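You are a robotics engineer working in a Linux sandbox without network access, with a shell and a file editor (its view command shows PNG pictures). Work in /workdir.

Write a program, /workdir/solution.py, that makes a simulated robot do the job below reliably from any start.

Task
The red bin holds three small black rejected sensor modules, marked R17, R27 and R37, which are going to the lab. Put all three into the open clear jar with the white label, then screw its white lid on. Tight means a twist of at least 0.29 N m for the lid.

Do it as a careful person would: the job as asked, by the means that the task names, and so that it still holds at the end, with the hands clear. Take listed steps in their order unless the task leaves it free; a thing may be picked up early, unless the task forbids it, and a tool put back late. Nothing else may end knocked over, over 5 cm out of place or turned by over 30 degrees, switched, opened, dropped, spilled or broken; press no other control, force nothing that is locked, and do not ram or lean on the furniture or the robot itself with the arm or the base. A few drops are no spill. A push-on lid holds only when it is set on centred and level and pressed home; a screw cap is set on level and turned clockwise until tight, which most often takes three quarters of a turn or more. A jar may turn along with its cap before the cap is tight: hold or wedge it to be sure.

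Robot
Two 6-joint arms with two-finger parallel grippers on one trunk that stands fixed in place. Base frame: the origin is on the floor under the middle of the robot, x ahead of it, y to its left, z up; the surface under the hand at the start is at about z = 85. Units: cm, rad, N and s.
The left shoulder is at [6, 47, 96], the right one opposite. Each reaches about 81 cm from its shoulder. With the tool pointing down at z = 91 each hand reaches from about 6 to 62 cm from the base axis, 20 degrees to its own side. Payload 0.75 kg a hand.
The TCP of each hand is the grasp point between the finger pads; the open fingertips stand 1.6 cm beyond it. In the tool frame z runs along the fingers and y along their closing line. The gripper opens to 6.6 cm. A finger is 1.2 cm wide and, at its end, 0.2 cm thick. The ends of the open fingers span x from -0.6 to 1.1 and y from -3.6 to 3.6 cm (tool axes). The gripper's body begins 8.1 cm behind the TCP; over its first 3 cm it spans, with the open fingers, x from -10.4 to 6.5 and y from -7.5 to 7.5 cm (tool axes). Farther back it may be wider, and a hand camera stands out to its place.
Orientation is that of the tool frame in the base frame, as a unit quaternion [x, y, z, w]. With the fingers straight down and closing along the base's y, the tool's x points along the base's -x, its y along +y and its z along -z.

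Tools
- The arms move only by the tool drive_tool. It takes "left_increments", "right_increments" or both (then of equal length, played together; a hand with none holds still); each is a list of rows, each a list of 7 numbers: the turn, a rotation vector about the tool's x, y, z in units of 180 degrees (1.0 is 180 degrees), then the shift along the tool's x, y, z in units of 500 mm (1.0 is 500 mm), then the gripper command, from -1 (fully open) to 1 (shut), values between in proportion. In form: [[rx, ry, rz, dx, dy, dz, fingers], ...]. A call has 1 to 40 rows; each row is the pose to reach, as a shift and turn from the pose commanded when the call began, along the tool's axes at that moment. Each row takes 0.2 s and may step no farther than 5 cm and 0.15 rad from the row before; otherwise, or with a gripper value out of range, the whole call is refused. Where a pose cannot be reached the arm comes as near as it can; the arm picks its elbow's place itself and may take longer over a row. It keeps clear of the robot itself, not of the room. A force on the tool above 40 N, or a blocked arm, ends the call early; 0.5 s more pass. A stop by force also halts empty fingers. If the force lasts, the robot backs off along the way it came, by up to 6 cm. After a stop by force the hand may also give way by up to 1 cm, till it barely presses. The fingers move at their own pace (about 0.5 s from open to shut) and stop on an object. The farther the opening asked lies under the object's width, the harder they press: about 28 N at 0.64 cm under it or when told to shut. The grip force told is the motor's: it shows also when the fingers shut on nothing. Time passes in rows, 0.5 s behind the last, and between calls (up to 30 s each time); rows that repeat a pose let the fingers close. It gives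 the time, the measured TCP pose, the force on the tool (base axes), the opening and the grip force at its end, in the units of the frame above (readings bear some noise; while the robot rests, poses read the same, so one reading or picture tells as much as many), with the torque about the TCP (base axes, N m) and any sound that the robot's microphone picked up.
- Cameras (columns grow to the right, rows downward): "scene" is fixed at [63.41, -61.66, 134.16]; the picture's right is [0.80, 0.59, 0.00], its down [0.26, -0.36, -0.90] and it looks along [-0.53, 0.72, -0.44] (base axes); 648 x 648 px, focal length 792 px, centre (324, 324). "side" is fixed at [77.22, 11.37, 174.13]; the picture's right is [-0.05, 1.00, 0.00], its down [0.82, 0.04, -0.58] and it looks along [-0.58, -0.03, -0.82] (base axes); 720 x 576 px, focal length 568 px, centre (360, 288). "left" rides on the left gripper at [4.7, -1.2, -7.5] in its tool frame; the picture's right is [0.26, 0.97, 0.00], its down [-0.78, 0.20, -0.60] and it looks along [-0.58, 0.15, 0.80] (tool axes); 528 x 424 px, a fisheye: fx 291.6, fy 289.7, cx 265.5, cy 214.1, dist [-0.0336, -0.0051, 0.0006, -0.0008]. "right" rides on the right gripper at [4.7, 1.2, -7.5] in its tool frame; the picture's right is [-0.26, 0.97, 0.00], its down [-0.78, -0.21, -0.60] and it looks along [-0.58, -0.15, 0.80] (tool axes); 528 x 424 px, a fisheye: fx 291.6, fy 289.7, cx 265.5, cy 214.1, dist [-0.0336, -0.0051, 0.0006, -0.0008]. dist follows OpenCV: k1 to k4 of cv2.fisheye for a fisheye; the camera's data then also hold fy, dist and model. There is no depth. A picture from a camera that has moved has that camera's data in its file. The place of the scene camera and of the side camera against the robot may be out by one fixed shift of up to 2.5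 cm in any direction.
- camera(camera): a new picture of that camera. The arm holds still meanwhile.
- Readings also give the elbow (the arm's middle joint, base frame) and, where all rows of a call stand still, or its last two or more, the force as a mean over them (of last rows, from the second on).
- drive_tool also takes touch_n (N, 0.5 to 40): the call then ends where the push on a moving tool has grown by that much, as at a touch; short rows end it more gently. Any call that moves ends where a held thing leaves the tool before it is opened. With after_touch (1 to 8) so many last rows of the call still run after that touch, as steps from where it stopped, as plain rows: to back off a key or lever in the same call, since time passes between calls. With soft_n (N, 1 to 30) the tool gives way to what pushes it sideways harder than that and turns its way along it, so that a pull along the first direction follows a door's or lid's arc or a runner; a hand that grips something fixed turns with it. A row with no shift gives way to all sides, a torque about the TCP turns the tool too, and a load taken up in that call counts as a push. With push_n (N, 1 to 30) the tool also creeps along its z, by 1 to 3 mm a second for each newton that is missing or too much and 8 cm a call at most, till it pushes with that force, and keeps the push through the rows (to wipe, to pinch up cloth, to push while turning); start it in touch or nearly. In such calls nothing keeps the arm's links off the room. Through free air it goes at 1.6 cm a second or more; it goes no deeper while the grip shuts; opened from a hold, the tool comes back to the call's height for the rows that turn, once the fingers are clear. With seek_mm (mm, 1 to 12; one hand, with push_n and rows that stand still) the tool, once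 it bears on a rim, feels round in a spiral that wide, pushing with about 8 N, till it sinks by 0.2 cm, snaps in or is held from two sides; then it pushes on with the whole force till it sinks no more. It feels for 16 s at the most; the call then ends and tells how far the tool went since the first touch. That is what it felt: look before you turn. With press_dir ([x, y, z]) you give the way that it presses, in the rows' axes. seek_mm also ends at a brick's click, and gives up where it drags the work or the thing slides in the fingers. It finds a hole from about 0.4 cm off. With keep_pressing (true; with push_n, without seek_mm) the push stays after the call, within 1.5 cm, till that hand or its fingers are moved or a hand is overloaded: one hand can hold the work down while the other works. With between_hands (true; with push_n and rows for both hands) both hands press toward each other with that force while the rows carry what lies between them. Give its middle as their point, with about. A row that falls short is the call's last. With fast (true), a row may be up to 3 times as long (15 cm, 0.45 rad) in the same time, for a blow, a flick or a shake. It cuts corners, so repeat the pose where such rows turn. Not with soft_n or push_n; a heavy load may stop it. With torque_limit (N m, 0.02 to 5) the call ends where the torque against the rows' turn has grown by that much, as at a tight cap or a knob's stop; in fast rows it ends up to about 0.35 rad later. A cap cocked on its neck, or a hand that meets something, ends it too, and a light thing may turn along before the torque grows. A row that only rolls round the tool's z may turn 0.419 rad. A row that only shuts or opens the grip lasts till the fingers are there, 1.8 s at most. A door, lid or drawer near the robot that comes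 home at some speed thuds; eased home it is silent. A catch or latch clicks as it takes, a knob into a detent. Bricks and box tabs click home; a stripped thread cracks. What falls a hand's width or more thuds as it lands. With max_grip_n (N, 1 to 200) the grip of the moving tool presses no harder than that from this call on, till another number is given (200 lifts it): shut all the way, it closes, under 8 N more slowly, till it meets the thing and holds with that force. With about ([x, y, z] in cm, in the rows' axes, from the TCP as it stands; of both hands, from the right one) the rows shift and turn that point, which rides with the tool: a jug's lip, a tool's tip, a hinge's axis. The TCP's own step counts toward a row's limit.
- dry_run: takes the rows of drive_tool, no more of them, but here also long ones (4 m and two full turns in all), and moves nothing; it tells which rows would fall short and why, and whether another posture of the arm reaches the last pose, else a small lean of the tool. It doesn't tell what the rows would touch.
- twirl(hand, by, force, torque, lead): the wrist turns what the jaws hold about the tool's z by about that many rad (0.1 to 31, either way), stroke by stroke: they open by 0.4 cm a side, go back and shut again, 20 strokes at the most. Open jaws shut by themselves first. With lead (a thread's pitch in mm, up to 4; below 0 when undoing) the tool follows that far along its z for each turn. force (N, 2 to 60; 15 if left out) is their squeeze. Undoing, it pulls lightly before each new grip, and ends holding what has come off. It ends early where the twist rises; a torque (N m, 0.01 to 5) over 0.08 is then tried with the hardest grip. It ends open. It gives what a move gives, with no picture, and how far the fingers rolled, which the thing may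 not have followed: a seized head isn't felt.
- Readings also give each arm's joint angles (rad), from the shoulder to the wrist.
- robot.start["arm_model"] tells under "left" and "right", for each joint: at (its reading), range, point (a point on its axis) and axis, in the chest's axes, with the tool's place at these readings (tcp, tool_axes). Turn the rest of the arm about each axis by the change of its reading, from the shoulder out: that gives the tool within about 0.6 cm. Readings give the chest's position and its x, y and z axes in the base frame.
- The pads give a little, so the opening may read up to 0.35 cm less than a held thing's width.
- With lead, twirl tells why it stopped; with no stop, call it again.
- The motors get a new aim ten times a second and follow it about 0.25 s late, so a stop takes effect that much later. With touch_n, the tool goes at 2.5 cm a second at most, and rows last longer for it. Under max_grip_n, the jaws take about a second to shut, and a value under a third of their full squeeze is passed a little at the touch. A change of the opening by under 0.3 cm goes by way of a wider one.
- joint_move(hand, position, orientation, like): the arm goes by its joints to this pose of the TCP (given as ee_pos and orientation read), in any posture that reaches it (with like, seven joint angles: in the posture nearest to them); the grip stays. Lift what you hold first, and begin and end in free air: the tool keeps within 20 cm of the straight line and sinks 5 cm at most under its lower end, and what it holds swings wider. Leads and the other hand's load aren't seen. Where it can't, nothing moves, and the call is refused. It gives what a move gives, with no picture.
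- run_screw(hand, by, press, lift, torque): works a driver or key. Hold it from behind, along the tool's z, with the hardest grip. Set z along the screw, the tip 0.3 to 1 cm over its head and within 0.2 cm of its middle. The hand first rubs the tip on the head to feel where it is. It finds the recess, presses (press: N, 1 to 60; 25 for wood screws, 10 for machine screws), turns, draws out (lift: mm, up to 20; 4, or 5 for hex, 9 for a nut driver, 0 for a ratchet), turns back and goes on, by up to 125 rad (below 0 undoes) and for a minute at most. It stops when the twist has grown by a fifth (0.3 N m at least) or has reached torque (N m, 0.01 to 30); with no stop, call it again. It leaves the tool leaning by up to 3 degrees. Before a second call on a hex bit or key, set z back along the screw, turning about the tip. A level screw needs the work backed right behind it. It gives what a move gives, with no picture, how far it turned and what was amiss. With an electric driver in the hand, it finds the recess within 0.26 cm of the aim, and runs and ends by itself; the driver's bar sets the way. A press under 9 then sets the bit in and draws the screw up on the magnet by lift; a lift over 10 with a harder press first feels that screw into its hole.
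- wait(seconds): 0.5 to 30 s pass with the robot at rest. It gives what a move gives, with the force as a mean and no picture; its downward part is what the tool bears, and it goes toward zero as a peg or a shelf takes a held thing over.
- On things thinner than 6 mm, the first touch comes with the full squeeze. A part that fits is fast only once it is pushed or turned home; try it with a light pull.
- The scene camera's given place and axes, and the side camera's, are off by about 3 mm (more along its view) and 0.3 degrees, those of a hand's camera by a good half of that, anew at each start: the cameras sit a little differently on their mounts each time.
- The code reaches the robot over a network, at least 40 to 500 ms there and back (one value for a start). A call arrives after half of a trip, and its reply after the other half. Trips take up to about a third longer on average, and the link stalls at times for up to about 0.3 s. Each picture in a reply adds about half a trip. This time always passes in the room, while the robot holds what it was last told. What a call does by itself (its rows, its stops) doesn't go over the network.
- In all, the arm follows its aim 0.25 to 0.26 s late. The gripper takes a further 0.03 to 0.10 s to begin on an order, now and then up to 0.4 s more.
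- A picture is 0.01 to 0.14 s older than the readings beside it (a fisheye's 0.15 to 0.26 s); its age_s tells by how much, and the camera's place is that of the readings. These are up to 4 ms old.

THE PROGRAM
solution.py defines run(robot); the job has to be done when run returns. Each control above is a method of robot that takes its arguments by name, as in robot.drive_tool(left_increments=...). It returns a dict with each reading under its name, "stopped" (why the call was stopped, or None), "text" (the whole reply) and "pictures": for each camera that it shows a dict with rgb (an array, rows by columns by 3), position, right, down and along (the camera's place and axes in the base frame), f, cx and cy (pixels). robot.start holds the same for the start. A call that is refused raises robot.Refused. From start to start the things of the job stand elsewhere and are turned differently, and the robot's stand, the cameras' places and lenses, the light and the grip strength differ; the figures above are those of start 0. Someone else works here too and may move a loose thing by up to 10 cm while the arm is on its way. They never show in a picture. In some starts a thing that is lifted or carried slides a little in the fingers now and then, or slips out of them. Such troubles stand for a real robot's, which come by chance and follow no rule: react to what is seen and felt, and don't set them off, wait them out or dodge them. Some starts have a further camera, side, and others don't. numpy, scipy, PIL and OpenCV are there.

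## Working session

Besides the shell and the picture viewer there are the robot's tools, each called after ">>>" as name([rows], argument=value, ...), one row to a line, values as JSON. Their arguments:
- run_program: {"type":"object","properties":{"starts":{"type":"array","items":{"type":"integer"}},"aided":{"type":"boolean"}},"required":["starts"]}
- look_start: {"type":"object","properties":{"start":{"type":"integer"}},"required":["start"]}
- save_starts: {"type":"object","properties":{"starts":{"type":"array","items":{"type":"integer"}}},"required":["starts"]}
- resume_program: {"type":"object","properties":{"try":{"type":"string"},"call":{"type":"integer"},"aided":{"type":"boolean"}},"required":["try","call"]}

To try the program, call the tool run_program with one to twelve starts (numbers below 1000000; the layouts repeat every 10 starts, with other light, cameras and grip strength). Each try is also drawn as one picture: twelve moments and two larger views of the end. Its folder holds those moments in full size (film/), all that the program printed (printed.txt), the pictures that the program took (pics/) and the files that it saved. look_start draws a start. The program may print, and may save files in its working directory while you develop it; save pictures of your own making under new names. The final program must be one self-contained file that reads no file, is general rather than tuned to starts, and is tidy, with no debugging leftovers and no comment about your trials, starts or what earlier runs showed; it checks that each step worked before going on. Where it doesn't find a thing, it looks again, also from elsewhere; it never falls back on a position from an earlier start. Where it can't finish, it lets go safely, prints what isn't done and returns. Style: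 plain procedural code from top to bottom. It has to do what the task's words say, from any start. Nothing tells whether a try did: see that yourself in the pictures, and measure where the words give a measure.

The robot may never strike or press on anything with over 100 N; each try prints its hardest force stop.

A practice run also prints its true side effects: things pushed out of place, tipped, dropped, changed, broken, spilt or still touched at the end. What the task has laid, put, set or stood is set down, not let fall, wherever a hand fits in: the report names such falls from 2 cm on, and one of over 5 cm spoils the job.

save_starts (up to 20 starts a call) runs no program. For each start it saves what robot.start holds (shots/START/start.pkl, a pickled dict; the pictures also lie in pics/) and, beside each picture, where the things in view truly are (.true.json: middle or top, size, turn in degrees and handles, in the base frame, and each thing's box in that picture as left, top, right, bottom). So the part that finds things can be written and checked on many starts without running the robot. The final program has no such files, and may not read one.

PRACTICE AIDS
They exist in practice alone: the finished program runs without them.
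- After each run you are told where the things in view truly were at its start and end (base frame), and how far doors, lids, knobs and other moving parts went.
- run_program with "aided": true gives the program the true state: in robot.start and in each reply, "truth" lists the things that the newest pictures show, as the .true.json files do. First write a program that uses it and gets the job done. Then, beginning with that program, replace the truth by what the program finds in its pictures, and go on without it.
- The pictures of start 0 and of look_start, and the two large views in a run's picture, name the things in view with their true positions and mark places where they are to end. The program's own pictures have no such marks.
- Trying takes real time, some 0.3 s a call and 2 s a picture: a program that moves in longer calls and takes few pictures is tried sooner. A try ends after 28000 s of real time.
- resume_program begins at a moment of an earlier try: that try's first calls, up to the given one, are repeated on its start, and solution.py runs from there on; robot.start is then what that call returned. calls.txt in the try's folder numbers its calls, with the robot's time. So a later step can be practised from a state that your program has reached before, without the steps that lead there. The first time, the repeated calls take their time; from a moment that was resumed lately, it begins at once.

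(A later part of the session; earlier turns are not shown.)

```bash
cd /workdir && cat src/e_job.py
```

```text
# ---------------------------------------------------------------- looking about

# Hand poses (x, y, z, yaw, tilt) that show the table, in postures that differ enough to measure the arms.
SURVEY = {
    "right": [(30, -34, 106, 20, 0), (40, -25, 104, 75, 0), (30, -13, 106, 10, 0), (40, -13, 104, 45, 15),
              (33, -19, 102, 45, 40)],
    "left": [(32, 22, 106, -20, 0), (42, 14, 103, 5, 8), (34, 6, 104, -75, 10), (34, -3, 103, -58, 40),
             (29, 6, 103, -58, 62)],
}


def photograph(arm, count=5, offset=(0, 0, 0)):
    """Views of the table from the first survey poses of an arm."""
    park(other(arm))
    fingers(arm, OPEN)
    views = []
    for *place, yaw, tilt in SURVEY[arm.name][:count]:
        travel(arm, np.add(place, offset), aim(yaw, tilt))
        views.append(look(arm))
    return views


def survey():
    """Measure how the arms truly stand, and find the bin, the jar and the lid."""
    views = [make_view(world.robot.start["pictures"]["scene"])]
    for offset in ((0, 0, 0), (-3, 0, 3)):
        views += photograph(world.right, offset=offset) + photograph(world.left, offset=offset)
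        for search in (4, 2, 1):
            sightings, marks = adjust(views, *match_marks(views, search))
        measured = all(sum(count > 25 for view, count in zip(views, sightings) if view.arm is arm) >= 3
                       for arm in (world.left, world.right))
        world.bin, world.dark = find_bin(views), dark_things(views)
        if measured and world.bin:
            break
    else:
        raise GiveUp("the red bin was not found" if measured else "the table shows too few marks to measure the arms")
    world.front = np.sort(marks[:, 0])[3] + 1
    world.jar = world.home = search_circle("jar", RING, views)
    world.lid = search_circle("lid", LYING_LID, views, avoid=world.jar)


def search_circle(name, circle, views=(), avoid=None):
    """Find the jar or the lid in these views, else in new ones from one hand and then from both."""
    place = find_circle(views, circle, avoid) if views else None
    views = []
    for arm in (world.right, world.left):
        if place is None:
            views += photograph(arm, 4)
            place = find_circle(views, circle, avoid)
    if place is None:
        raise GiveUp(f"the {name} was not found")
    return place


def search_jar():
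    """Find the jar anew. Where someone else has put it is where it belongs from then on."""
    place = search_circle("jar", world.jar_mark)
    if apart(place, world.jar) > 2:
        world.home = place
    world.jar = place


def jar_seen(arm):
    """Look for the jar on its known place, and correct that place."""
    place = refind_circle(look(arm), world.jar_mark, world.jar)
    if place is not None:
        world.jar = place
    return place is not None


def look_down(arm, place, yaw, distance):
    """A view of a place from above, with the hand leaning no more than its reach asks for."""
    park(other(arm))
    fingers(arm, OPEN)
    bearing = heading(arm, place)
    for tilt in range(0, 50, 5):
        R = aim(bearing, tilt) @ turn(UP * np.radians(bearing - yaw))
        p = place - R @ (CAMERA + distance * np.array([-0.12, 0, 1]))
        if stretch(arm, p, R) < EASY + 1.5:
            break
    travel(arm, p, R)
    return look(arm)


def watch_jar():
    """Look for the jar on its known place with the right hand, from that hand's side."""
    bearing = heading(world.right, world.jar)
    travel(world.right, world.jar - 9 * level(bearing) + 17 * UP, aim(bearing, 5))
    return jar_seen(world.right)


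# ---------------------------------------------------------------- the jar

def carry_jar(goal):
    """Take the jar by its top with the right hand and stand it on the goal; False if it is not seen there."""
    arm, height = world.right, (JAR_HEIGHT - 0.65) * UP
    farther = max(world.jar, goal, key=lambda place: apart(place, arm.points[1]))
    plan = plan_grasp(arm, farther + height, OPEN, [(heading(arm, farther), 0)], [(t, 0) for t in range(0, 60, 5)])
    if plan is None:
        raise GiveUp("the jar is out of reach")
    R, to_tcp = plan.R, height - plan.R @ PAD
    park(world.left)
    fingers(arm, OPEN)
    travel(arm, world.jar + to_tcp - 4.5 * R[:, 2], R)
    for back in (4.5, 2.5):
        move(arm, world.jar + to_tcp - back * R[:, 2], R, within=0.3)
        if not jar_seen(arm):
            return False
    move(arm, world.jar + to_tcp, R, step=0.7, within=0.2)
    if fingers(arm, 0, 15) > 3.8:
        arm.taken_at = pose(arm)
        way = np.vstack([place + JAR_RADIUS * ROUND for place in np.linspace(world.jar, goal, 12)])
        lift = next(lift for lift in (1.2, 2.5, 4, 6) if is_clear(way + (lift - 0.7) * UP, 0.3, "outside", lid=world.lid))
        try:
            for place in (world.jar + lift * UP, goal + lift * UP, goal + 0.5 * UP):
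                move(arm, place + to_tcp, R, step=1)
            touch_down(arm, goal + to_tcp + 0.2 * UP, R)
            move(arm, pose(arm)[0], R)
        except Slipped:
            print("The jar slipped from the fingers.")
        world.jar = np.r_[(pose(arm)[0] - to_tcp)[:2], TABLE]
    fingers(arm, OPEN)
    move(arm, pose(arm)[0] - 4.5 * R[:, 2], R, step=1)
    return jar_seen(arm)


def bring_jar_near():
    """See that the jar stands where both hands can work on it."""
    for _ in range(6):
        if can_work_at(world.jar):
            return
        if not carry_jar(work_place()):
            search_jar()
    raise GiveUp("the jar could not be brought within reach of both hands")


def put_jar_back():
    """See that the jar stands on its own place again."""
    if not watch_jar():
        search_jar()
    for _ in range(5):
        gap = apart(world.jar, world.home)
        if gap < 2.5:
            return
        if not carry_jar(world.home + (world.jar - world.home) / gap):
            search_jar()
    raise GiveUp("the jar could not be carried there")


def hold_jar():
    """Grip the standing jar from the side with the left hand; False if it was not there."""
    arm = world.left
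    park(world.right)
    fingers(arm, OPEN)
    p, R, inward = hold_pose(world.jar)
    travel(arm, p - 8 * inward, R)
    if not watch_jar():
        return False
    p, R, inward = hold_pose(world.jar)
    move(arm, p - 8 * inward, R, step=1.5)
    there = jar_seen(world.right)
    if there:
        move(arm, p - 4.8 * inward, R, within=0.15)
        there = jar_seen(arm)
    if there:
        p, R, inward = hold_pose(world.jar)
        move(arm, p, R, step=0.7)
        there = fingers(arm, 0) > 4.6
    if there:
        move(arm, pose(arm)[0] - 0.15 * UP, R)
        world.holding = True
    else:
        release_jar()
    return there


def release_jar():
    arm = world.left
    fingers(arm, OPEN)
    p, R = pose(arm)
    move(arm, p - 7 * level(yaw_of(R)) + 0.3 * UP, R, step=0.8)
    world.holding = False
    park(arm)


# ---------------------------------------------------------------- the modules

def modules_in_bin():
    """Look into the bin with the nearer hand, and follow the bin if it has been moved."""
    for _ in range(3):
        arm = min(world.left, world.right, key=lambda arm: apart(world.bin.place, arm.points[1]))
        across = yaw_of(world.bin.axes) + 90
        yaw = min(across, across + 180, key=lambda yaw: abs(wrapped(yaw - heading(arm, world.bin.place))))
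        view = look_down(arm, world.bin.place, yaw, 24)
        flat = flattened(view, world.bin.place + plane_grid(-BIN_INSIDE, BIN_INSIDE, 2.5, 4) @ world.bin.axes.T)
        if flat.red.sum() > 0.9 * flat.visible.sum():
            return [module for module in find_modules(view, world.bin.place, 12) if in_bin(module.place, BIN_INSIDE)]
        world.bin = find_bin(photograph(world.right, 4) + photograph(world.left, 4)) or world.bin
    raise GiveUp("the red bin was lost from sight")


def stray_modules():
    """Search the table for a module that has fallen or been moved, and that two views agree on."""
    sightings = []
    for arm in (world.left, world.right):
        for view in photograph(arm, 4):
            seen = find_modules(view, (world.bin.place + world.jar) / 2, 30)
            for module in seen:
                if any(apart(module.place, earlier.place) < 0.7 for earlier in sightings):
                    return [module]
            sightings += seen
    return []


def pick_module(module, plan):
    """Take a module from the bin's floor or the table; False if it is not in the fingers afterwards."""
    arm, R = plan.arm, plan.R
    to_tcp = plan.point - module.place - R @ PAD
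    tips = np.vstack([finger_corners(plan.opening, side)[:4] for side in (-1, 1)])
    park(other(arm))
    fingers(arm, plan.opening + 1.6)
    travel(arm, module.place + to_tcp - 10 * R[:, 2], R)
    for near, slack in ((False, 1.5), (True, 0.8)):
        if near:
            move(arm, module.place + to_tcp - 4.5 * R[:, 2], R, step=1.5, within=0.25)
        seen = find_modules(look(arm), module.place, 6)
        if not seen or apart(seen[0].place, module.place) > slack:
            return False
        module = seen[0]
    fingers(arm, plan.opening)
    p = np.r_[(module.place + to_tcp)[:2], module.place[2] - (tips @ R[2]).min()]
    move(arm, p - 1.4 * R[:, 2], R, step=1, within=0.12)
    floor = touch_down(arm, p, R)
    if floor < p[2] + 0.55:
        # Fingers that lean sideways stay on the floor, so that the upper one does not pass over the module.
        if abs(R[2, 1]) < 0.08:
            move(arm, np.r_[p[:2], floor + 0.1], R)
        if 0.5 < fingers(arm, 0, 14) < 3:
            arm.taken_at = p, R
        else:
            fingers(arm, plan.opening)
    move(arm, p + 0.5 * UP - 6 * R[:, 2], R, step=1)
    return arm.taken_at is not None


def drop_pose(arm):
    """The lowest pose in which the fingers, a little opened, bring a module into the jar's mouth."""
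    for tilt in range(0, 70, 5):
        R = aim(heading(arm, world.jar), tilt)
        if stretch(arm, world.jar + 12 * UP - R @ PAD, R) < EASY:
            break
    points = (hand_points(width(arm) + 0.7) - PAD) @ R.T
    over_rim = np.abs(apart(points, 0) - MOUTH_RADIUS - 0.2) < 0.5
    return world.jar + (JAR_HEIGHT + 0.3 - points[over_rim, 2].min(initial=0.7)) * UP - R @ PAD, R


def put_in_jar(arm):
    """Let the held module go in the jar's mouth; False if the jar is not where it was."""
    travel(arm, *drop_pose(arm))
    if not jar_seen(arm):
        return False
    p, R = drop_pose(arm)
    move(arm, p + 1.8 * UP, R, within=0.15)
    if not jar_seen(arm):
        return False
    move(arm, *drop_pose(arm), step=0.5)
    fingers(arm, width(arm) + 0.7)
    world.reading = world.robot.wait(seconds=0.8)
    move(arm, p + 3.5 * UP, R, step=0.8)
    return True


def fell_in(arm):
    """Whether the jar still stands under the hand with no module beside it."""
    fingers(arm, OPEN)
    view = look(arm)
    beside = [module for module in find_modules(view, world.jar, 9) if not in_bin(module.place, BIN_INSIDE)]
    return not beside and refind_circle(view, RING, world.jar) is not None


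def fill_jar():
    """Put the modules into the jar one by one, till the bin is empty and all are accounted for."""
    sure, doubtful, missed = 0, 0, []
    for _ in range(5 * MODULES):
        bring_jar_near()
        seen = modules_in_bin() or (stray_modules() if sure < MODULES else [])
        if not seen:
            break
        plans = [(module, plan_module_grasp(module, [m for m in seen if m is not module])) for module in seen]
        plans = [(module, plan) for module, plan in plans if plan]
        if not plans:
            raise GiveUp("a module lies where no hand can take it")
        module, plan = min(plans, key=lambda both: both[1].cost + 4 * sum(apart(both[0].place, m) < 1 for m in missed))
        try:
            if not pick_module(module, plan):
                missed.append(module.place)
            elif not put_in_jar(plan.arm):
                put_back(plan.arm)
                search_jar()
            elif fell_in(plan.arm):
                sure += 1
            else:
                doubtful += 1
                search_jar()
        except Slipped:
            print("A module slipped from the fingers.")
            p, R = pose(plan.arm)
            doubtful += apart(p + R @ PAD, world.jar) < JAR_RADIUS
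            fingers(plan.arm, plan.opening)
    if sure < MODULES and (seen or sure + doubtful < MODULES):
        raise GiveUp(f"only {sure} of the {MODULES} modules went in")


# ---------------------------------------------------------------- the lid

def pick_lid():
    """Take the lid with the fingers straight down; the tool-frame place of its open side, or None."""
    arm, plan = world.right, plan_lid_grasp(world.jar)
    if plan is None:
        return None
    R = plan.R
    to_tcp = 1.6 * UP - R @ [0.2, 0, 0]
    fingers(arm, OPEN)
    travel(arm, world.lid, R)
    for near in (False, True):
        if near:
            move(arm, world.lid + to_tcp + 2.3 * UP, R, within=0.2)
        place = refind_circle(look(arm), LYING_LID, world.lid)
        if place is None:
            return None
        world.lid = place
    move(arm, world.lid + to_tcp + 1.8 * UP, R, within=0.12)
    table = touch_down(arm, world.lid + to_tcp, R) - 1.6
    if table > TABLE + 0.7:
        return None
    move(arm, np.r_[(world.lid + to_tcp)[:2], table + 1.8], R, within=0.12)
    if fingers(arm, 0) < 4.6:
        fingers(arm, OPEN)
        return None
    p, _ = arm.taken_at = pose(arm)
    move(arm, p + 1.2 * UP, R, step=0.6)
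    return np.array([0.2, 0, p[2] - table])


def seat_lid(mouth):
    """Set the held lid over the neck. It goes on tilted, which centres it, and is then levelled and pressed home."""
    arm, bearing = world.right, heading(world.left, world.jar)
    R = aim(bearing)
    low_side = -R[:, 1]
    tilted = turn(np.cross(UP, low_side) * np.radians(12)) @ R

    def lid_at(aside, height, axes):
        return world.jar + (JAR_HEIGHT + height) * UP + aside * low_side - axes @ mouth, axes

    travel(arm, lid_at(0, 2, R)[0] + 3.5 * level(bearing), R)
    for _ in range(3):
        move(arm, lid_at(0, 2, R)[0] + 3.5 * level(bearing), R, within=0.25)
        view, (p, axes) = look(arm), pose(arm)
        top = p + axes @ (mouth - [0, 0, LID_HEIGHT])
        centre, contrast = fit_circle([view], top, LYING_LID, 0.8, axes)
        centre = view.p + (centre - view.p) * ((top - view.p) @ axes[:, 2]) / ((centre - view.p) @ axes[:, 2])
        mouth = np.r_[((centre - p) @ axes)[:2], mouth[2]]
        if contrast < 0.25 or not jar_seen(arm):
            return False
        move(arm, *lid_at(0.7, 0.9, R), within=0.12)
        rim = touch_down(arm, *lid_at(0.7, 0, R))
        move(arm, *lid_at(0.7, 0.9, R), step=0.5)
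        sunk = rim - lid_at(0, 0, R)[0][2]
        move(arm, *lid_at(0.6, 0.8 + sunk, tilted), within=0.1)
        trace(arm, [(*lid_at(0.6, sunk - 0.5, tilted), 7), (*lid_at(-0.9, sunk - 0.55, tilted), 10),
                    (*lid_at(-0.6, sunk - 0.7, R), 12), (*lid_at(-0.1, sunk - 1.2, R), 4)], lean=True)
        if pose(arm)[0][2] < rim - 0.45:
            move(arm, pose(arm)[0] - 0.4 * UP, R, lean=True)
            arm.taken_at = None
            return True
        move(arm, pose(arm)[0] + 1.5 * UP, R, step=0.5)
    return False


def regrip_lid():
    """Let go of the lid on the jar, turn the hand back and take the lid again."""
    arm, R = world.right, aim(heading(world.left, world.jar) + 35)
    to_tcp = (JAR_HEIGHT + 0.95) * UP - R @ [0.2, 0, 0]
    fingers(arm, OPEN)
    for _ in range(2):
        move(arm, world.jar + to_tcp, R, within=0.15)
        if not jar_seen(arm):
            raise GiveUp("the lid came off the jar")
    if fingers(arm, 0) < 4.6:
        raise GiveUp("the lid could not be gripped again")
    move(arm, pose(arm)[0] - 0.1 * UP, R, lean=True)


def twist():
    """The clockwise twist that the right wrist reads."""
    return world.reading["right_ft_torque"][2]


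def screw_lid():
    """Turn the seated lid clockwise in short strokes; returns the twist reached beyond the wrist's own friction."""
    step, idle, turned, firm_steps, reached = np.radians(7), [], 0.0, 0, 0.0
    for stroke in range(10):
        if stroke:
            regrip_lid()
        for _ in range(10 if stroke else 5):
            turned += nudge(world.right, np.r_[np.zeros(5), step])[5]
            if turned < np.pi / 2:
                idle.append(twist())
            now = twist() - np.median(idle)
            reached, firm_steps = max(reached, now), (firm_steps + 1) * (now > TIGHT)
            if now > SNUG or firm_steps > 3:
                if turned < 0.7 * np.pi:
                    raise GiveUp("the lid binds on the thread")
                return reached
    raise GiveUp("the lid does not get tight")


def close_jar():
    """Hold the jar, fetch the lid, set it on and screw it tight; returns the twist reached."""
    for _ in range(6):
        bring_jar_near()
        if not hold_jar():
            search_jar()
            continue
        try:
            mouth = pick_lid()
            if mouth is not None:
                if seat_lid(mouth):
                    break
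                put_back(world.right)
        except Slipped:
            print("The lid slipped from the fingers.")
            fingers(world.right, OPEN)
        park(world.right)
        release_jar()
        world.lid = search_circle("lid", LYING_LID, avoid=world.jar)
    else:
        raise GiveUp("the lid could not be set on the jar")
    world.jar_mark, world.lid = SCREWED_LID, None
    reached = screw_lid()
    let_go()
    return reached


# ---------------------------------------------------------------- the job

def let_go():
    """Free both hands without letting anything fall."""
    for arm in (world.right, world.left):
        if arm.taken_at:
            put_back(arm)
        elif arm is world.left and world.holding:
            release_jar()
        elif arm.grip > 0.99:
            fingers(arm, OPEN)
            move(arm, pose(arm)[0] + 3.5 * UP, pose(arm)[1], step=0.8)


def run(robot):
    world.robot, world.reading = robot, robot.start
    world.left, world.right = make_arm(robot.start, "left"), make_arm(robot.start, "right")
    world.jar_mark, world.holding = RING, False
    troubles = (GiveUp, Slipped, robot.Refused)
    to_do = "putting the modules into the jar and screwing its lid on"
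    try:
        survey()
        fill_jar()
        to_do = "screwing the lid on"
        reached = close_jar()
        to_do = "standing the jar back on its place"
        put_jar_back()
        print(f"Done: the {MODULES} modules are in the jar, and its lid was tightened to {reached:.2f} N m.")
    except troubles as reason:
        print(f"Not done: {to_do} ({reason}).")
    try:
        let_go()
        park(world.left)
        park(world.right)
    except troubles as reason:
        print(f"Not done: taking the hands clear ({reason}).")
```

```bash
cd /workdir && ls dev && cat dev/mk && cat dev/hooks.py 2>/dev/null; cat dev/x1.py; cat dev/ed.py; cat dev/tr; cat dev/ev; ls runs | tail -30
```

```text
a1.py
a2.py
a5.py
a6.py
a7.py
ba.py
c1.py
c2.py
c3.py
cam.py
crop.py
dbg.py
ed.py
ev
exp1.py
exp10.py
exp11.py
exp12.py
exp2.py
exp3.py
exp4.py
exp5.py
exp6.py
exp7.py
exp8.py
exp9.py
fitq.py
kin.py
lg.py
lib0.py
lib1.py
m1.png
m2.png
m3.png
mk
mont.py
mot.py
s8_32.pkl
s8_33.pkl
summ.py
t1.py
t2.py
t3.py
t4.py
t5.py
t6.py
tr
v.py
v2.py
x1.py
#!/bin/bash
cd /workdir
if [ "$1" = final ]; then cat src/[a-z]_*.py > solution.py; else
(cat src/[a-z]_*.py; echo "BLOCKS='$(grep -ho '^def [a-z_]*' src/[e-z]_*.py | cut -c5- | grep -v -x -e run -e twist -e drop_pose -e jar_seen -e plan_module_grasp| tr '\n' ' ')'.split()"; cat dev/dbg.py; [ -n "$1" ] && cat dev/$1.py) > solution.py; fi
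python -m pyflakes solution.py 2>/dev/null | head; python -c "import ast;ast.parse(open('solution.py').read())"
def run(robot):
    world.robot, world.reading = robot, robot.start
    world.left, world.right = make_arm(robot.start, "left"), make_arm(robot.start, "right")
    for arm in (world.left, world.right):
        park(other(arm)); sg=1 if arm is world.left else -1
        for d,tilt in ((40,0),(50,0),(55,0),(60,12),(64.3,20),(58,30),(69,50),(64,76)):
            b=-50*sg; R=aim(b,tilt); p=np.r_[arm.points[1,:2],0]+d*level(b)+UP*(98.5 if tilt<70 else 102)
            travel(arm,p,R); out=[]
            ch=np.radians([1.5,-4,3,2,2,2]); 
            nudge(arm,ch*.7); 
            for k in (-1,1,-1,1): out.append(np.degrees(ch*k-nudge(arm,ch*k))*k*np.sign(ch)/2)
            arm.slack=arm.slack
            print(arm.name[0],d,tilt,'%.1f'%stretch(arm,*pose(arm)),np.mean(out,0),np.array(out)[:,1],np.array(out)[:,2],file=TRACE)
def sub(f,a,b):
    f='/workdir/src/'+{'a':'a_base','b':'b_cam','c':'c_find','d':'d_move','e':'e_job'}.get(f,f)+'.py'
    s=open(f).read(); assert s.count(a)==1,(f,a,s.count(a)); open(f,'w').write(s.replace(a,b))
def setfn(f,name,text):
    import re
    f='/workdir/src/'+{'a':'a_base','b':'b_cam','c':'c_find','d':'d_move','e':'e_job'}.get(f,f)+'.py'
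    s=open(f).read(); m=re.search(r'^def '+name+r'\(.*?(?=^\n\n\S|\Z)',s,re.S|re.M); assert m,name
    e=m.end()
    if not text.strip(): e=min(len(s),e+2)
    open(f,'w').write(s[:m.start()]+(text.strip('\n')+'\n' if text.strip() else '')+s[e:])
#!/bin/bash
# tr RUN [from-pattern] : brief trace
f=$(ls -d /workdir/runs/$1*)/trace.txt
sed -n "/${2:-fill_jar}/,/${3:-ZZZ}/p" $f | grep -v -E "${SKIP:- (move|travel|view|fit_circle|nudge|look_down|fingers left 6|fingers right 6)}" | sed 's/  */ /g; s/ 85\. *\]/]/g' | cut -c1-${W:-150}
#!/bin/bash
for d in /workdir/runs/$1*; do echo "== ${d##*/}"; sed -n '/fill_jar/,$p' $d/trace.txt | grep -E '\*\*|!|TRUTH (bin|lid|jar)|search_|stray|put_back|= False|refind.*None *$' | awk '!/TRUTH lid/ || $6+0<87' | sed 's/  */ /g; s/ 85\. *\]/]/g; s/TRUTH //; s/refind_circle <> //' | cut -c1-110 | tr '\n' ';'; echo; done
014_start17
015_start17
016_start17
017_start17
018_start17
019_start6
020_start6
021_start0
021_start1
021_start2
021_start3
021_start4
021_start5
021_start7
021_start8
021_start9
022_start20
022_start21
022_start22
022_start23
022_start24
022_start25
022_start26
022_start27
022_start28
022_start29
022_start30
022_start31
023_start27
023_start31
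```

```bash
cd /workdir && cat dev/dbg.py; cat runs/023_start27/trace.txt | grep -E '^[lr] [0-9]' ; cat runs/023_start31/trace.txt | grep -E '^[lr] [0-9]'; cat dev/t4.py
```

```text
# ---- dev hooks
import pickle as _pk, traceback as _tb, functools as _ft
np.set_printoptions(suppress=True,precision=2,linewidth=200)
LOG=[]; TRACE=open('trace.txt','w'); DEPTH=[0]; STACK=[]
def note(*a): print(f"{world.reading['clock']:6.1f}",' '*DEPTH[0],*a,file=TRACE,flush=True)
_mv=make_view
def make_view(picture,arm=None):
    v=_mv(picture,arm); pic=dict(picture); pic['rgb']=cv2.imencode('.png',picture['rgb'])[1]
    LOG.append(dict(pic=pic,arm=arm.name if arm else None,reading={k:x for k,x in world.reading.items() if k not in('pictures','arm_model')},tag='/'.join(STACK),w={k:getattr(world,k,None) for k in('jar','lid','bin')})); note('view',len(LOG)-1,arm.name if arm else ''); return v
def fmt(x):
    if isinstance(x,SimpleNamespace) and hasattr(x,'cost'): return f'<{x.arm.name} {fmt(x.point)} {fmt(x.R)} o{x.opening:.1f} c{x.cost:.1f}>'
    if isinstance(x,SimpleNamespace): return getattr(x,'name',None) or ('<'+' '.join(fmt(getattr(x,k)) for k in('place','bearing','height') if hasattr(x,k))+'>')
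    if isinstance(x,np.ndarray): return 'R(%.0f,%.0f,%.0f)'%(np.degrees(np.arctan2(-x[0,1],x[1,1])),np.degrees(np.arccos(min(1,-x[2,2]))),np.degrees(np.arcsin(x[2,1]))) if x.shape==(3,3) else str(x) if x.size<13 else '..'
    if isinstance(x,(float,np.floating)): return '%.2f'%x
    if isinstance(x,(list,tuple)): return '['+' '.join(map(fmt,x))+']' if len(x)<5 else '[%d]'%len(x)
    return str(x)
def wrap(n,block):
    f=globals()[n]
    def g(*a,**k):
        if block and DEPTH[0]<=1: checkpoint(n)
        if block: note(n,*map(fmt,a)); DEPTH[0]+=1; STACK.append(n)
        try: r=f(*a,**k)
        except Exception as e: note('!',n,type(e).__name__,e); raise
        finally:
            if block: DEPTH[0]-=1; STACK.pop()
        x=''
        if n in('move','trace','travel','touch_down'): x=('-> %s'%(pose(a[0])[0]-a[1] if n!='trace' else pose(a[0])[0]))
        if n=='nudge': x='T %s %s w %s'%(twist(),world.reading['left_ft_torque'][2],width(a[0])); a=()
        if n=='send':
            h=[l for l in world.reading['text'].split('\n') if not l.startswith(('left','right','chest','clock'))]
            if h: note('** ',h)
        elif not block: note(n,*[fmt(i) for i in a if not isinstance(i,list)],'=',fmt(r),x)
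        elif r is not None: note(n,'=',fmt(r))
        return r
    globals()[n]=g
for _n in BLOCKS:
    if _n in globals(): wrap(_n,True)
for _n in 'move travel fingers touch_down refind_circle fit_circle find_circle find_modules plan_module_grasp work_place nudge send find_bin adjust'.split(): wrap(_n,False)
CK=[]; LAST={}
def checkpoint(n): CK.append((world.reading['clock'],n,_pk.dumps({k:x for k,x in vars(world).items() if k not in('robot','reading')})))
class Spy:
    def __init__(s,r): s.r=r
    def __getattr__(s,n): return getattr(s.r,n)
    def camera(s,**k):
        r=s.r.camera(**k); T=r.get('truth') or []
        if isinstance(T,dict): T=T.get('things',T)
        for t in T:
            nm={'nozzle tip jar':'jar','lid':'lid','rejected sensor module':'mod','red reject bin':'bin'}.get(t['name'])
            if not nm: continue
            c=np.array(t['centre']+[t['yaw']/40,t['tilt']/15]); old=LAST.setdefault(nm,[])
            if not any(np.abs(c-o).max()<.25 for o in (old if nm=='mod' else old[-1:])): old.append(c); note('TRUTH',nm,t['centre'],t['yaw'],t['tilt'])
        return r
_run=run
def run(robot):
    robot=Spy(robot)
    try: _run(robot)
    except Exception: _tb.print_exc()
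    finally: _pk.dump(dict(log=LOG,start={k:x for k,x in robot.start.items() if k!='pictures'},err=[world.left.error,world.right.error],dark=getattr(world,'dark',None),ck=CK),open('log.pkl','wb'))
l 40 0 45.2 [0.12 0.98 0.51 0.16 0.08 0.31] [0.97 1.05 1.05 0.85] [0.44 0.7  0.55 0.35]
l 50 0 54.2 [0.13 0.98 0.27 0.07 0.24 0.28] [0.71 0.97 1.31 0.94] [-0.22  0.18  0.78  0.33]
l 55 0 59.1 [0.08 1.12 0.44 0.05 0.03 0.13] [1.34 1.34 0.74 1.05] [ 0.76  1.04 -0.22  0.18]
l 60 12 58.7 [ 0.06  0.9  -0.18  0.23  0.5   0.13] [0.77 0.65 1.2  1.  ] [-0.56 -0.65  0.41  0.07]
l 64.3 20 59.1 [0.16 1.13 0.31 0.1  0.22 0.17] [1.   0.97 1.31 1.26] [-0.05 -0.05  0.7   0.64]
l 58 30 51.6 [0.07 1.03 0.3  0.34 0.23 0.02] [1.   1.05 1.   1.08] [0.1  0.38 0.3  0.41]
l 69 50 55.5 [0.06 1.21 0.5  0.35 0.03 0.02] [1.23 1.23 1.23 1.14] [0.5  0.55 0.5  0.44]
l 64 76 45.3 [ 0.09  1.09  0.29 -0.38  0.36  0.52] [1.14 1.   1.11 1.11] [0.3  0.24 0.24 0.38]
r 40 0 45.3 [0.21 0.88 0.34 0.11 0.38 0.31] [0.91 0.85 0.94 0.8 ] [0.3  0.27 0.55 0.24]
r 50 0 54.8 [0.21 1.11 0.51 0.08 0.23 0.2 ] [0.94 1.2  1.08 1.23] [0.3  0.67 0.3  0.78]
r 55 0 58.5 [0.12 1.31 0.65 0.13 0.11 0.18] [1.51 1.05 1.34 1.34] [0.9  0.01 0.81 0.87]
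r 60 12 59.1 [0.14 1.18 0.49 0.2  0.07 0.15] [1.23 1.4  1.   1.08] [0.61 1.01 0.04 0.3 ]
r 64.3 20 58.7 [0.2  1.1  0.1  0.09 0.43 0.27] [1.26 1.05 1.2  0.91] [ 0.21 -0.05  0.44 -0.19]
r 58 30 51.2 [ 0.19  1.08  0.46 -0.01  0.21  0.23] [1.05 1.11 1.11 1.05] [0.5  0.41 0.5  0.44]
r 69 50 55.5 [0.18 1.24 0.55 0.09 0.14 0.14] [1.08 1.34 1.4  1.14] [0.33 0.78 0.84 0.24]
r 64 76 45.3 [ 0.13  1.13  0.38 -0.42  0.28  0.37] [1.2  1.2  0.97 1.17] [0.47 0.55 0.18 0.33]
l 40 0 45.3 [0.19 0.84 0.41 0.11 0.32 0.33] [0.85 0.8  0.8  0.91] [0.41 0.35 0.38 0.5 ]
l 50 0 54.4 [0.2  1.06 0.43 0.07 0.29 0.28] [0.94 1.08 1.05 1.17] [0.24 0.5  0.44 0.53]
l 55 0 59.0 [0.08 1.17 0.64 0.26 0.13 0.22] [1.26 1.14 1.14 1.14] [0.87 0.61 0.61 0.47]
l 60 12 59.0 [0.15 1.21 0.63 0.07 0.03 0.17] [1.14 1.26 1.17 1.26] [0.61 0.76 0.44 0.7 ]
l 64.3 20 58.9 [0.11 1.24 0.6  0.21 0.1  0.14] [1.2  1.46 1.26 1.05] [0.5  0.98 0.64 0.3 ]
l 58 30 51.3 [0.15 1.03 0.54 0.11 0.18 0.13] [1.08 1.08 1.03 0.94] [0.7  0.67 0.55 0.24]
l 69 50 55.4 [0.12 1.17 0.4  0.28 0.35 0.15] [1.34 1.14 1.14 1.05] [0.7  0.38 0.3  0.21]
l 64 76 45.4 [ 0.15  1.    0.43 -0.38  0.29  0.56] [1. 1. 1. 1.] [0.47 0.47 0.41 0.35]
r 40 0 45.2 [0.17 1.07 0.38 0.13 0.2  0.36] [1.05 1.   1.14 1.08] [0.35 0.3  0.5  0.38]
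r 50 0 54.4 [0.14 0.98 0.   0.11 0.43 0.17] [1.   1.   1.   0.94] [ 0.04  0.01  0.01 -0.05]
r 55 0 58.8 [0.21 1.15 0.02 0.1  0.43 0.26] [1.26 0.94 1.2  1.2 ] [ 0.21 -0.25  0.1   0.04]
r 60 12 58.8 [0.09 1.17 0.   0.17 0.36 0.15] [1.   0.91 1.37 1.4 ] [-0.13 -0.45  0.24  0.35]
r 64.3 20 58.9 [0.16 1.23 0.11 0.14 0.48 0.21] [1.2  1.2  1.2  1.31] [-0.05  0.1   0.07  0.33]
r 58 30 51.4 [0.17 1.25 0.41 0.15 0.23 0.23] [1.28 1.23 1.28 1.2 ] [0.44 0.38 0.5  0.33]
r 69 50 55.4 [0.13 1.42 0.44 0.23 0.15 0.05] [1.51 1.46 1.31 1.4 ] [0.7  0.41 0.21 0.44]
r 64 76 45.2 [ 0.13  1.21  0.47 -0.16  0.03  0.33] [1.2  1.2  1.26 1.2 ] [0.47 0.47 0.5  0.44]
from lg import *
st=pickle.load(open('/workdir/shots/9/start.pkl','rb')); world.reading=st
world.left,world.right=make_arm(st,'left'),make_arm(st,'right'); world.dark=np.zeros((0,3))
LAY=[((43.5,-12),(35,-29),(41.2,3)),((43.8,-17.2),(45,-29),(50.6,3)),((36.8,-18.1),(40,-29),(43,9.3)),((40.2,-7.2),(45,-24),(48,10.7)),((47.5,-14.4),(45,-24),(48,11.9)),((45.7,-14.4),(40,-24),(43,6.3)),((34.6,-5.5),(40,-19),(43,17.7)),((32.9,-9.1),(40,-19),(43,16.8)),((37.7,-12.8),(45,-24),(48,13.6)),((34.4,-3.6),(40,-19),(45.6,13))]
def ang(R): return '(%.0f,%.0f,%.0f)'%(yaw_of(R),np.degrees(np.arccos(min(1,-R[2,2]))),np.degrees(np.arcsin(R[2,1]))) if R is not None else None
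def setlay(i):
    j,l,b=LAY[i]; world.jar=np.r_[j,85.];world.lid=np.r_[l,85.];world.bin=SimpleNamespace(place=np.r_[b,85.],axes=turn(UP*np.pi/2)); world.front=b[0]-12.5
def mod(p,b=0): return SimpleNamespace(place=np.array(p),bearing=b,length=2.5,breadth=1.45)
def pl(P): return None if P is None else f"{P.arm.name[0]}{ang(P.R)}c{P.cost:.1f}s{stretch(P.arm,P.point-P.R@PAD,P.R):.1f}o{P.opening:.1f}"
if __name__=='__main__':
  for i,(j,l,b) in enumerate(LAY):
    setlay(i); t=time.time(); ok=can_work_at(world.jar); w=world.jar if ok else work_place(); print(i,ok,w[:2],round(apart(w,world.jar),1),end=' '); world.jar=w
    for dy in(-3.4,.6,4.6): print(pl(plan_module_grasp(mod([b[0]-dy*.025,b[1]+dy,85.3]),[])),end=' ')
    print(round(time.time()-t,1))
  rng=np.random.default_rng(0)
  for i in (0,1,4,6):
    setlay(i); world.jar=work_place(); C=[]; t=time.time()
    for k in range(30):
        b=rng.uniform(0,180); ex=1.3*abs(level(b))+.75*abs(level(b+90)); p=world.bin.place+rng.uniform(-1,1,3)*(np.array([3.7,8.2,0])-ex)+[0,0,.3]
        P=plan_module_grasp(mod(p,b),[]); C.append(P.cost if P else 99)
    print(i,np.sort(C).round(0).astype(int),(time.time()-t)/30)
```

```bash
cd /workdir && dev/ev 022; cat runs/022_start20/printed.txt | tail -20; ls runs/022_start20 runs/022_start20/film
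```

```text
== 022_start20
 196.0 jar [32.3, -16.0, 89.4] -2.0 0; 269.9 ** ['heard: thud']; 303.8 pick_module = False; 399.6 jar [32.4, -16.3, 89.4] -2.0 0; 459.0 pick_module = False; 475.3 bin [47.6, 5.0, 102.8] 6.0 23; 496.5 bin [25.8, 31.3, 109.5] -31.0 14; 537.6 bin [37.8, 19.4, 106.3] -17.0 11; 545.1 bin [48.0, 14.0, 104.3] 8.0 18; 552.0 bin [35.3, -0.1, 105.4] -72.0 20; 559.8 bin [35.8, -6.9, 107.6] -54.0 49; 576.5 bin [51.3, 13.3, 100.9] -91.0 10; 597.5 bin [26.0, 31.8, 107.6] -33.0 6; 638.6 bin [38.0, 19.9, 104.1] -19.0 3; 646.1 bin [48.1, 14.8, 102.5] 6.0 10; 653.1 bin [36.1, -0.1, 103.4] -74.0 12; 661.0 bin [37.0, -7.5, 105.8] -57.0 42; 674.1 bin [61.4, 21.9, 101.9] 2.0 15; 694.4 bin [26.0, 31.8, 106.9] -35.0 3; 735.6 bin [37.7, 20.0, 103.5] -20.0 3; 743.3 bin [48.2, 14.6, 102.0] 5.0 8; 750.3 bin [35.7, -0.2, 103.0] -75.0 10; 758.0 bin [37.0, -7.9, 105.5] -58.0 39; 758.0 ! modules_in_bin GiveUp the red bin was lost from sight; 758.0 ! fill_jar GiveUp the red bin was lost from sight;
== 022_start21
 212.0 jar [41.9, -11.2, 89.4] -119.0 0; 365.9 bin [51.0, 2.7, 87.5] -90.0 0; 459.0 pick_module = False; 495.4 bin [51.1, 3.1, 87.5] -90.0 0; 544.7 bin [51.2, 2.6, 87.5] -90.0 0; 917.5 jar [43.5, -16.1, 89.4] -119.0 0;
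== 022_start22
 196.6 jar [35.6, -15.0, 89.4] 31.0 0; 250.8 pick_module = False; 396.3 jar [35.6, -15.3, 89.4] 31.0 0; 454.6 bin [43.0, 9.7, 87.5] -93.0 0; 794.1 jar [36.2, -17.1, 89.4] 31.0 0;
== 022_start23
 195.4 jar [39.1, -9.4, 89.4] 39.0 0; 459.1 jar [39.5, -9.4, 89.5] 40.0 0;
== 022_start24
 187.9 ! send Slipped the right hand lost its hold; 187.9 ! move Slipped the right hand lost its hold; 193.2 jar [43.8, -11.8, 89.4] 80.0 0; 335.1 jar [42.0, -11.1, 89.4] 81.0 0; 814.7 jar [46.6, -14.0, 89.4] 80.0 0;
== 022_start25
 165.4 jar [46.5, -19.5, 89.4] 28.0 0; 165.4 <7.25> [ 45.8 -14.38] = None ; 165.4 carry_jar = False; 165.4 search_jar; 165.4 search_circle jar <7.25>; 201.8 search_circle = [ 46.64 -19.47]; 239.6 jar [35.6, -14.3, 89.4] 28.0 0; 746.8 jar [45.7, -18.9, 89.4] 27.0 0;
== 022_start26
 540.2 jar [34.6, -5.4, 89.8] 16.0 1; 620.8 jar [34.5, -5.3, 89.5] 16.0 2;
== 022_start27

== 022_start28
 430.4 jar [38.0, -12.8, 89.5] 136.0 1; 513.0 jar [37.6, -13.0, 89.4] 136.0 0; 551.8 jar [37.9, -12.8, 89.4] 136.0 0;
== 022_start29
 188.1 jar [33.6, -4.6, 89.4] -56.0 0; 445.3 jar [33.9, -4.4, 89.4] -56.0 0;
== 022_start30
 203.2 jar [32.5, -16.0, 89.4] -2.0 0; 548.6 jar [32.6, -16.3, 89.4] -3.0 0; 771.7 jar [42.6, -12.5, 89.4] -3.0 0;
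== 022_start31
 183.8 jar [41.8, -11.2, 89.4] -115.0 0; 261.5 jar [41.9, -11.5, 89.4] -114.0 0; 307.4 bin [51.0, 2.4, 87.5] -90.0 0; 387.1 pick_module = False; 483.1 bin [51.1, 2.8, 87.5] -90.0 0; 808.1 jar [43.6, -16.3, 89.4] -113.0 0;
Not done: putting the modules into the jar and screwing its lid on (the red bin was lost from sight).
runs/022_start20:
calls.txt
film
film.png
log.pkl
pics
printed.txt
solution.py
trace.txt

runs/022_start20/film:
00_0s.png
01_33s.png
02_66s.png
03_97s.png
04_152s.png
05_195s.png
06_261s.png
07_332s.png
08_416s.png
09_519s.png
10_653s.png
11_773s.png
```

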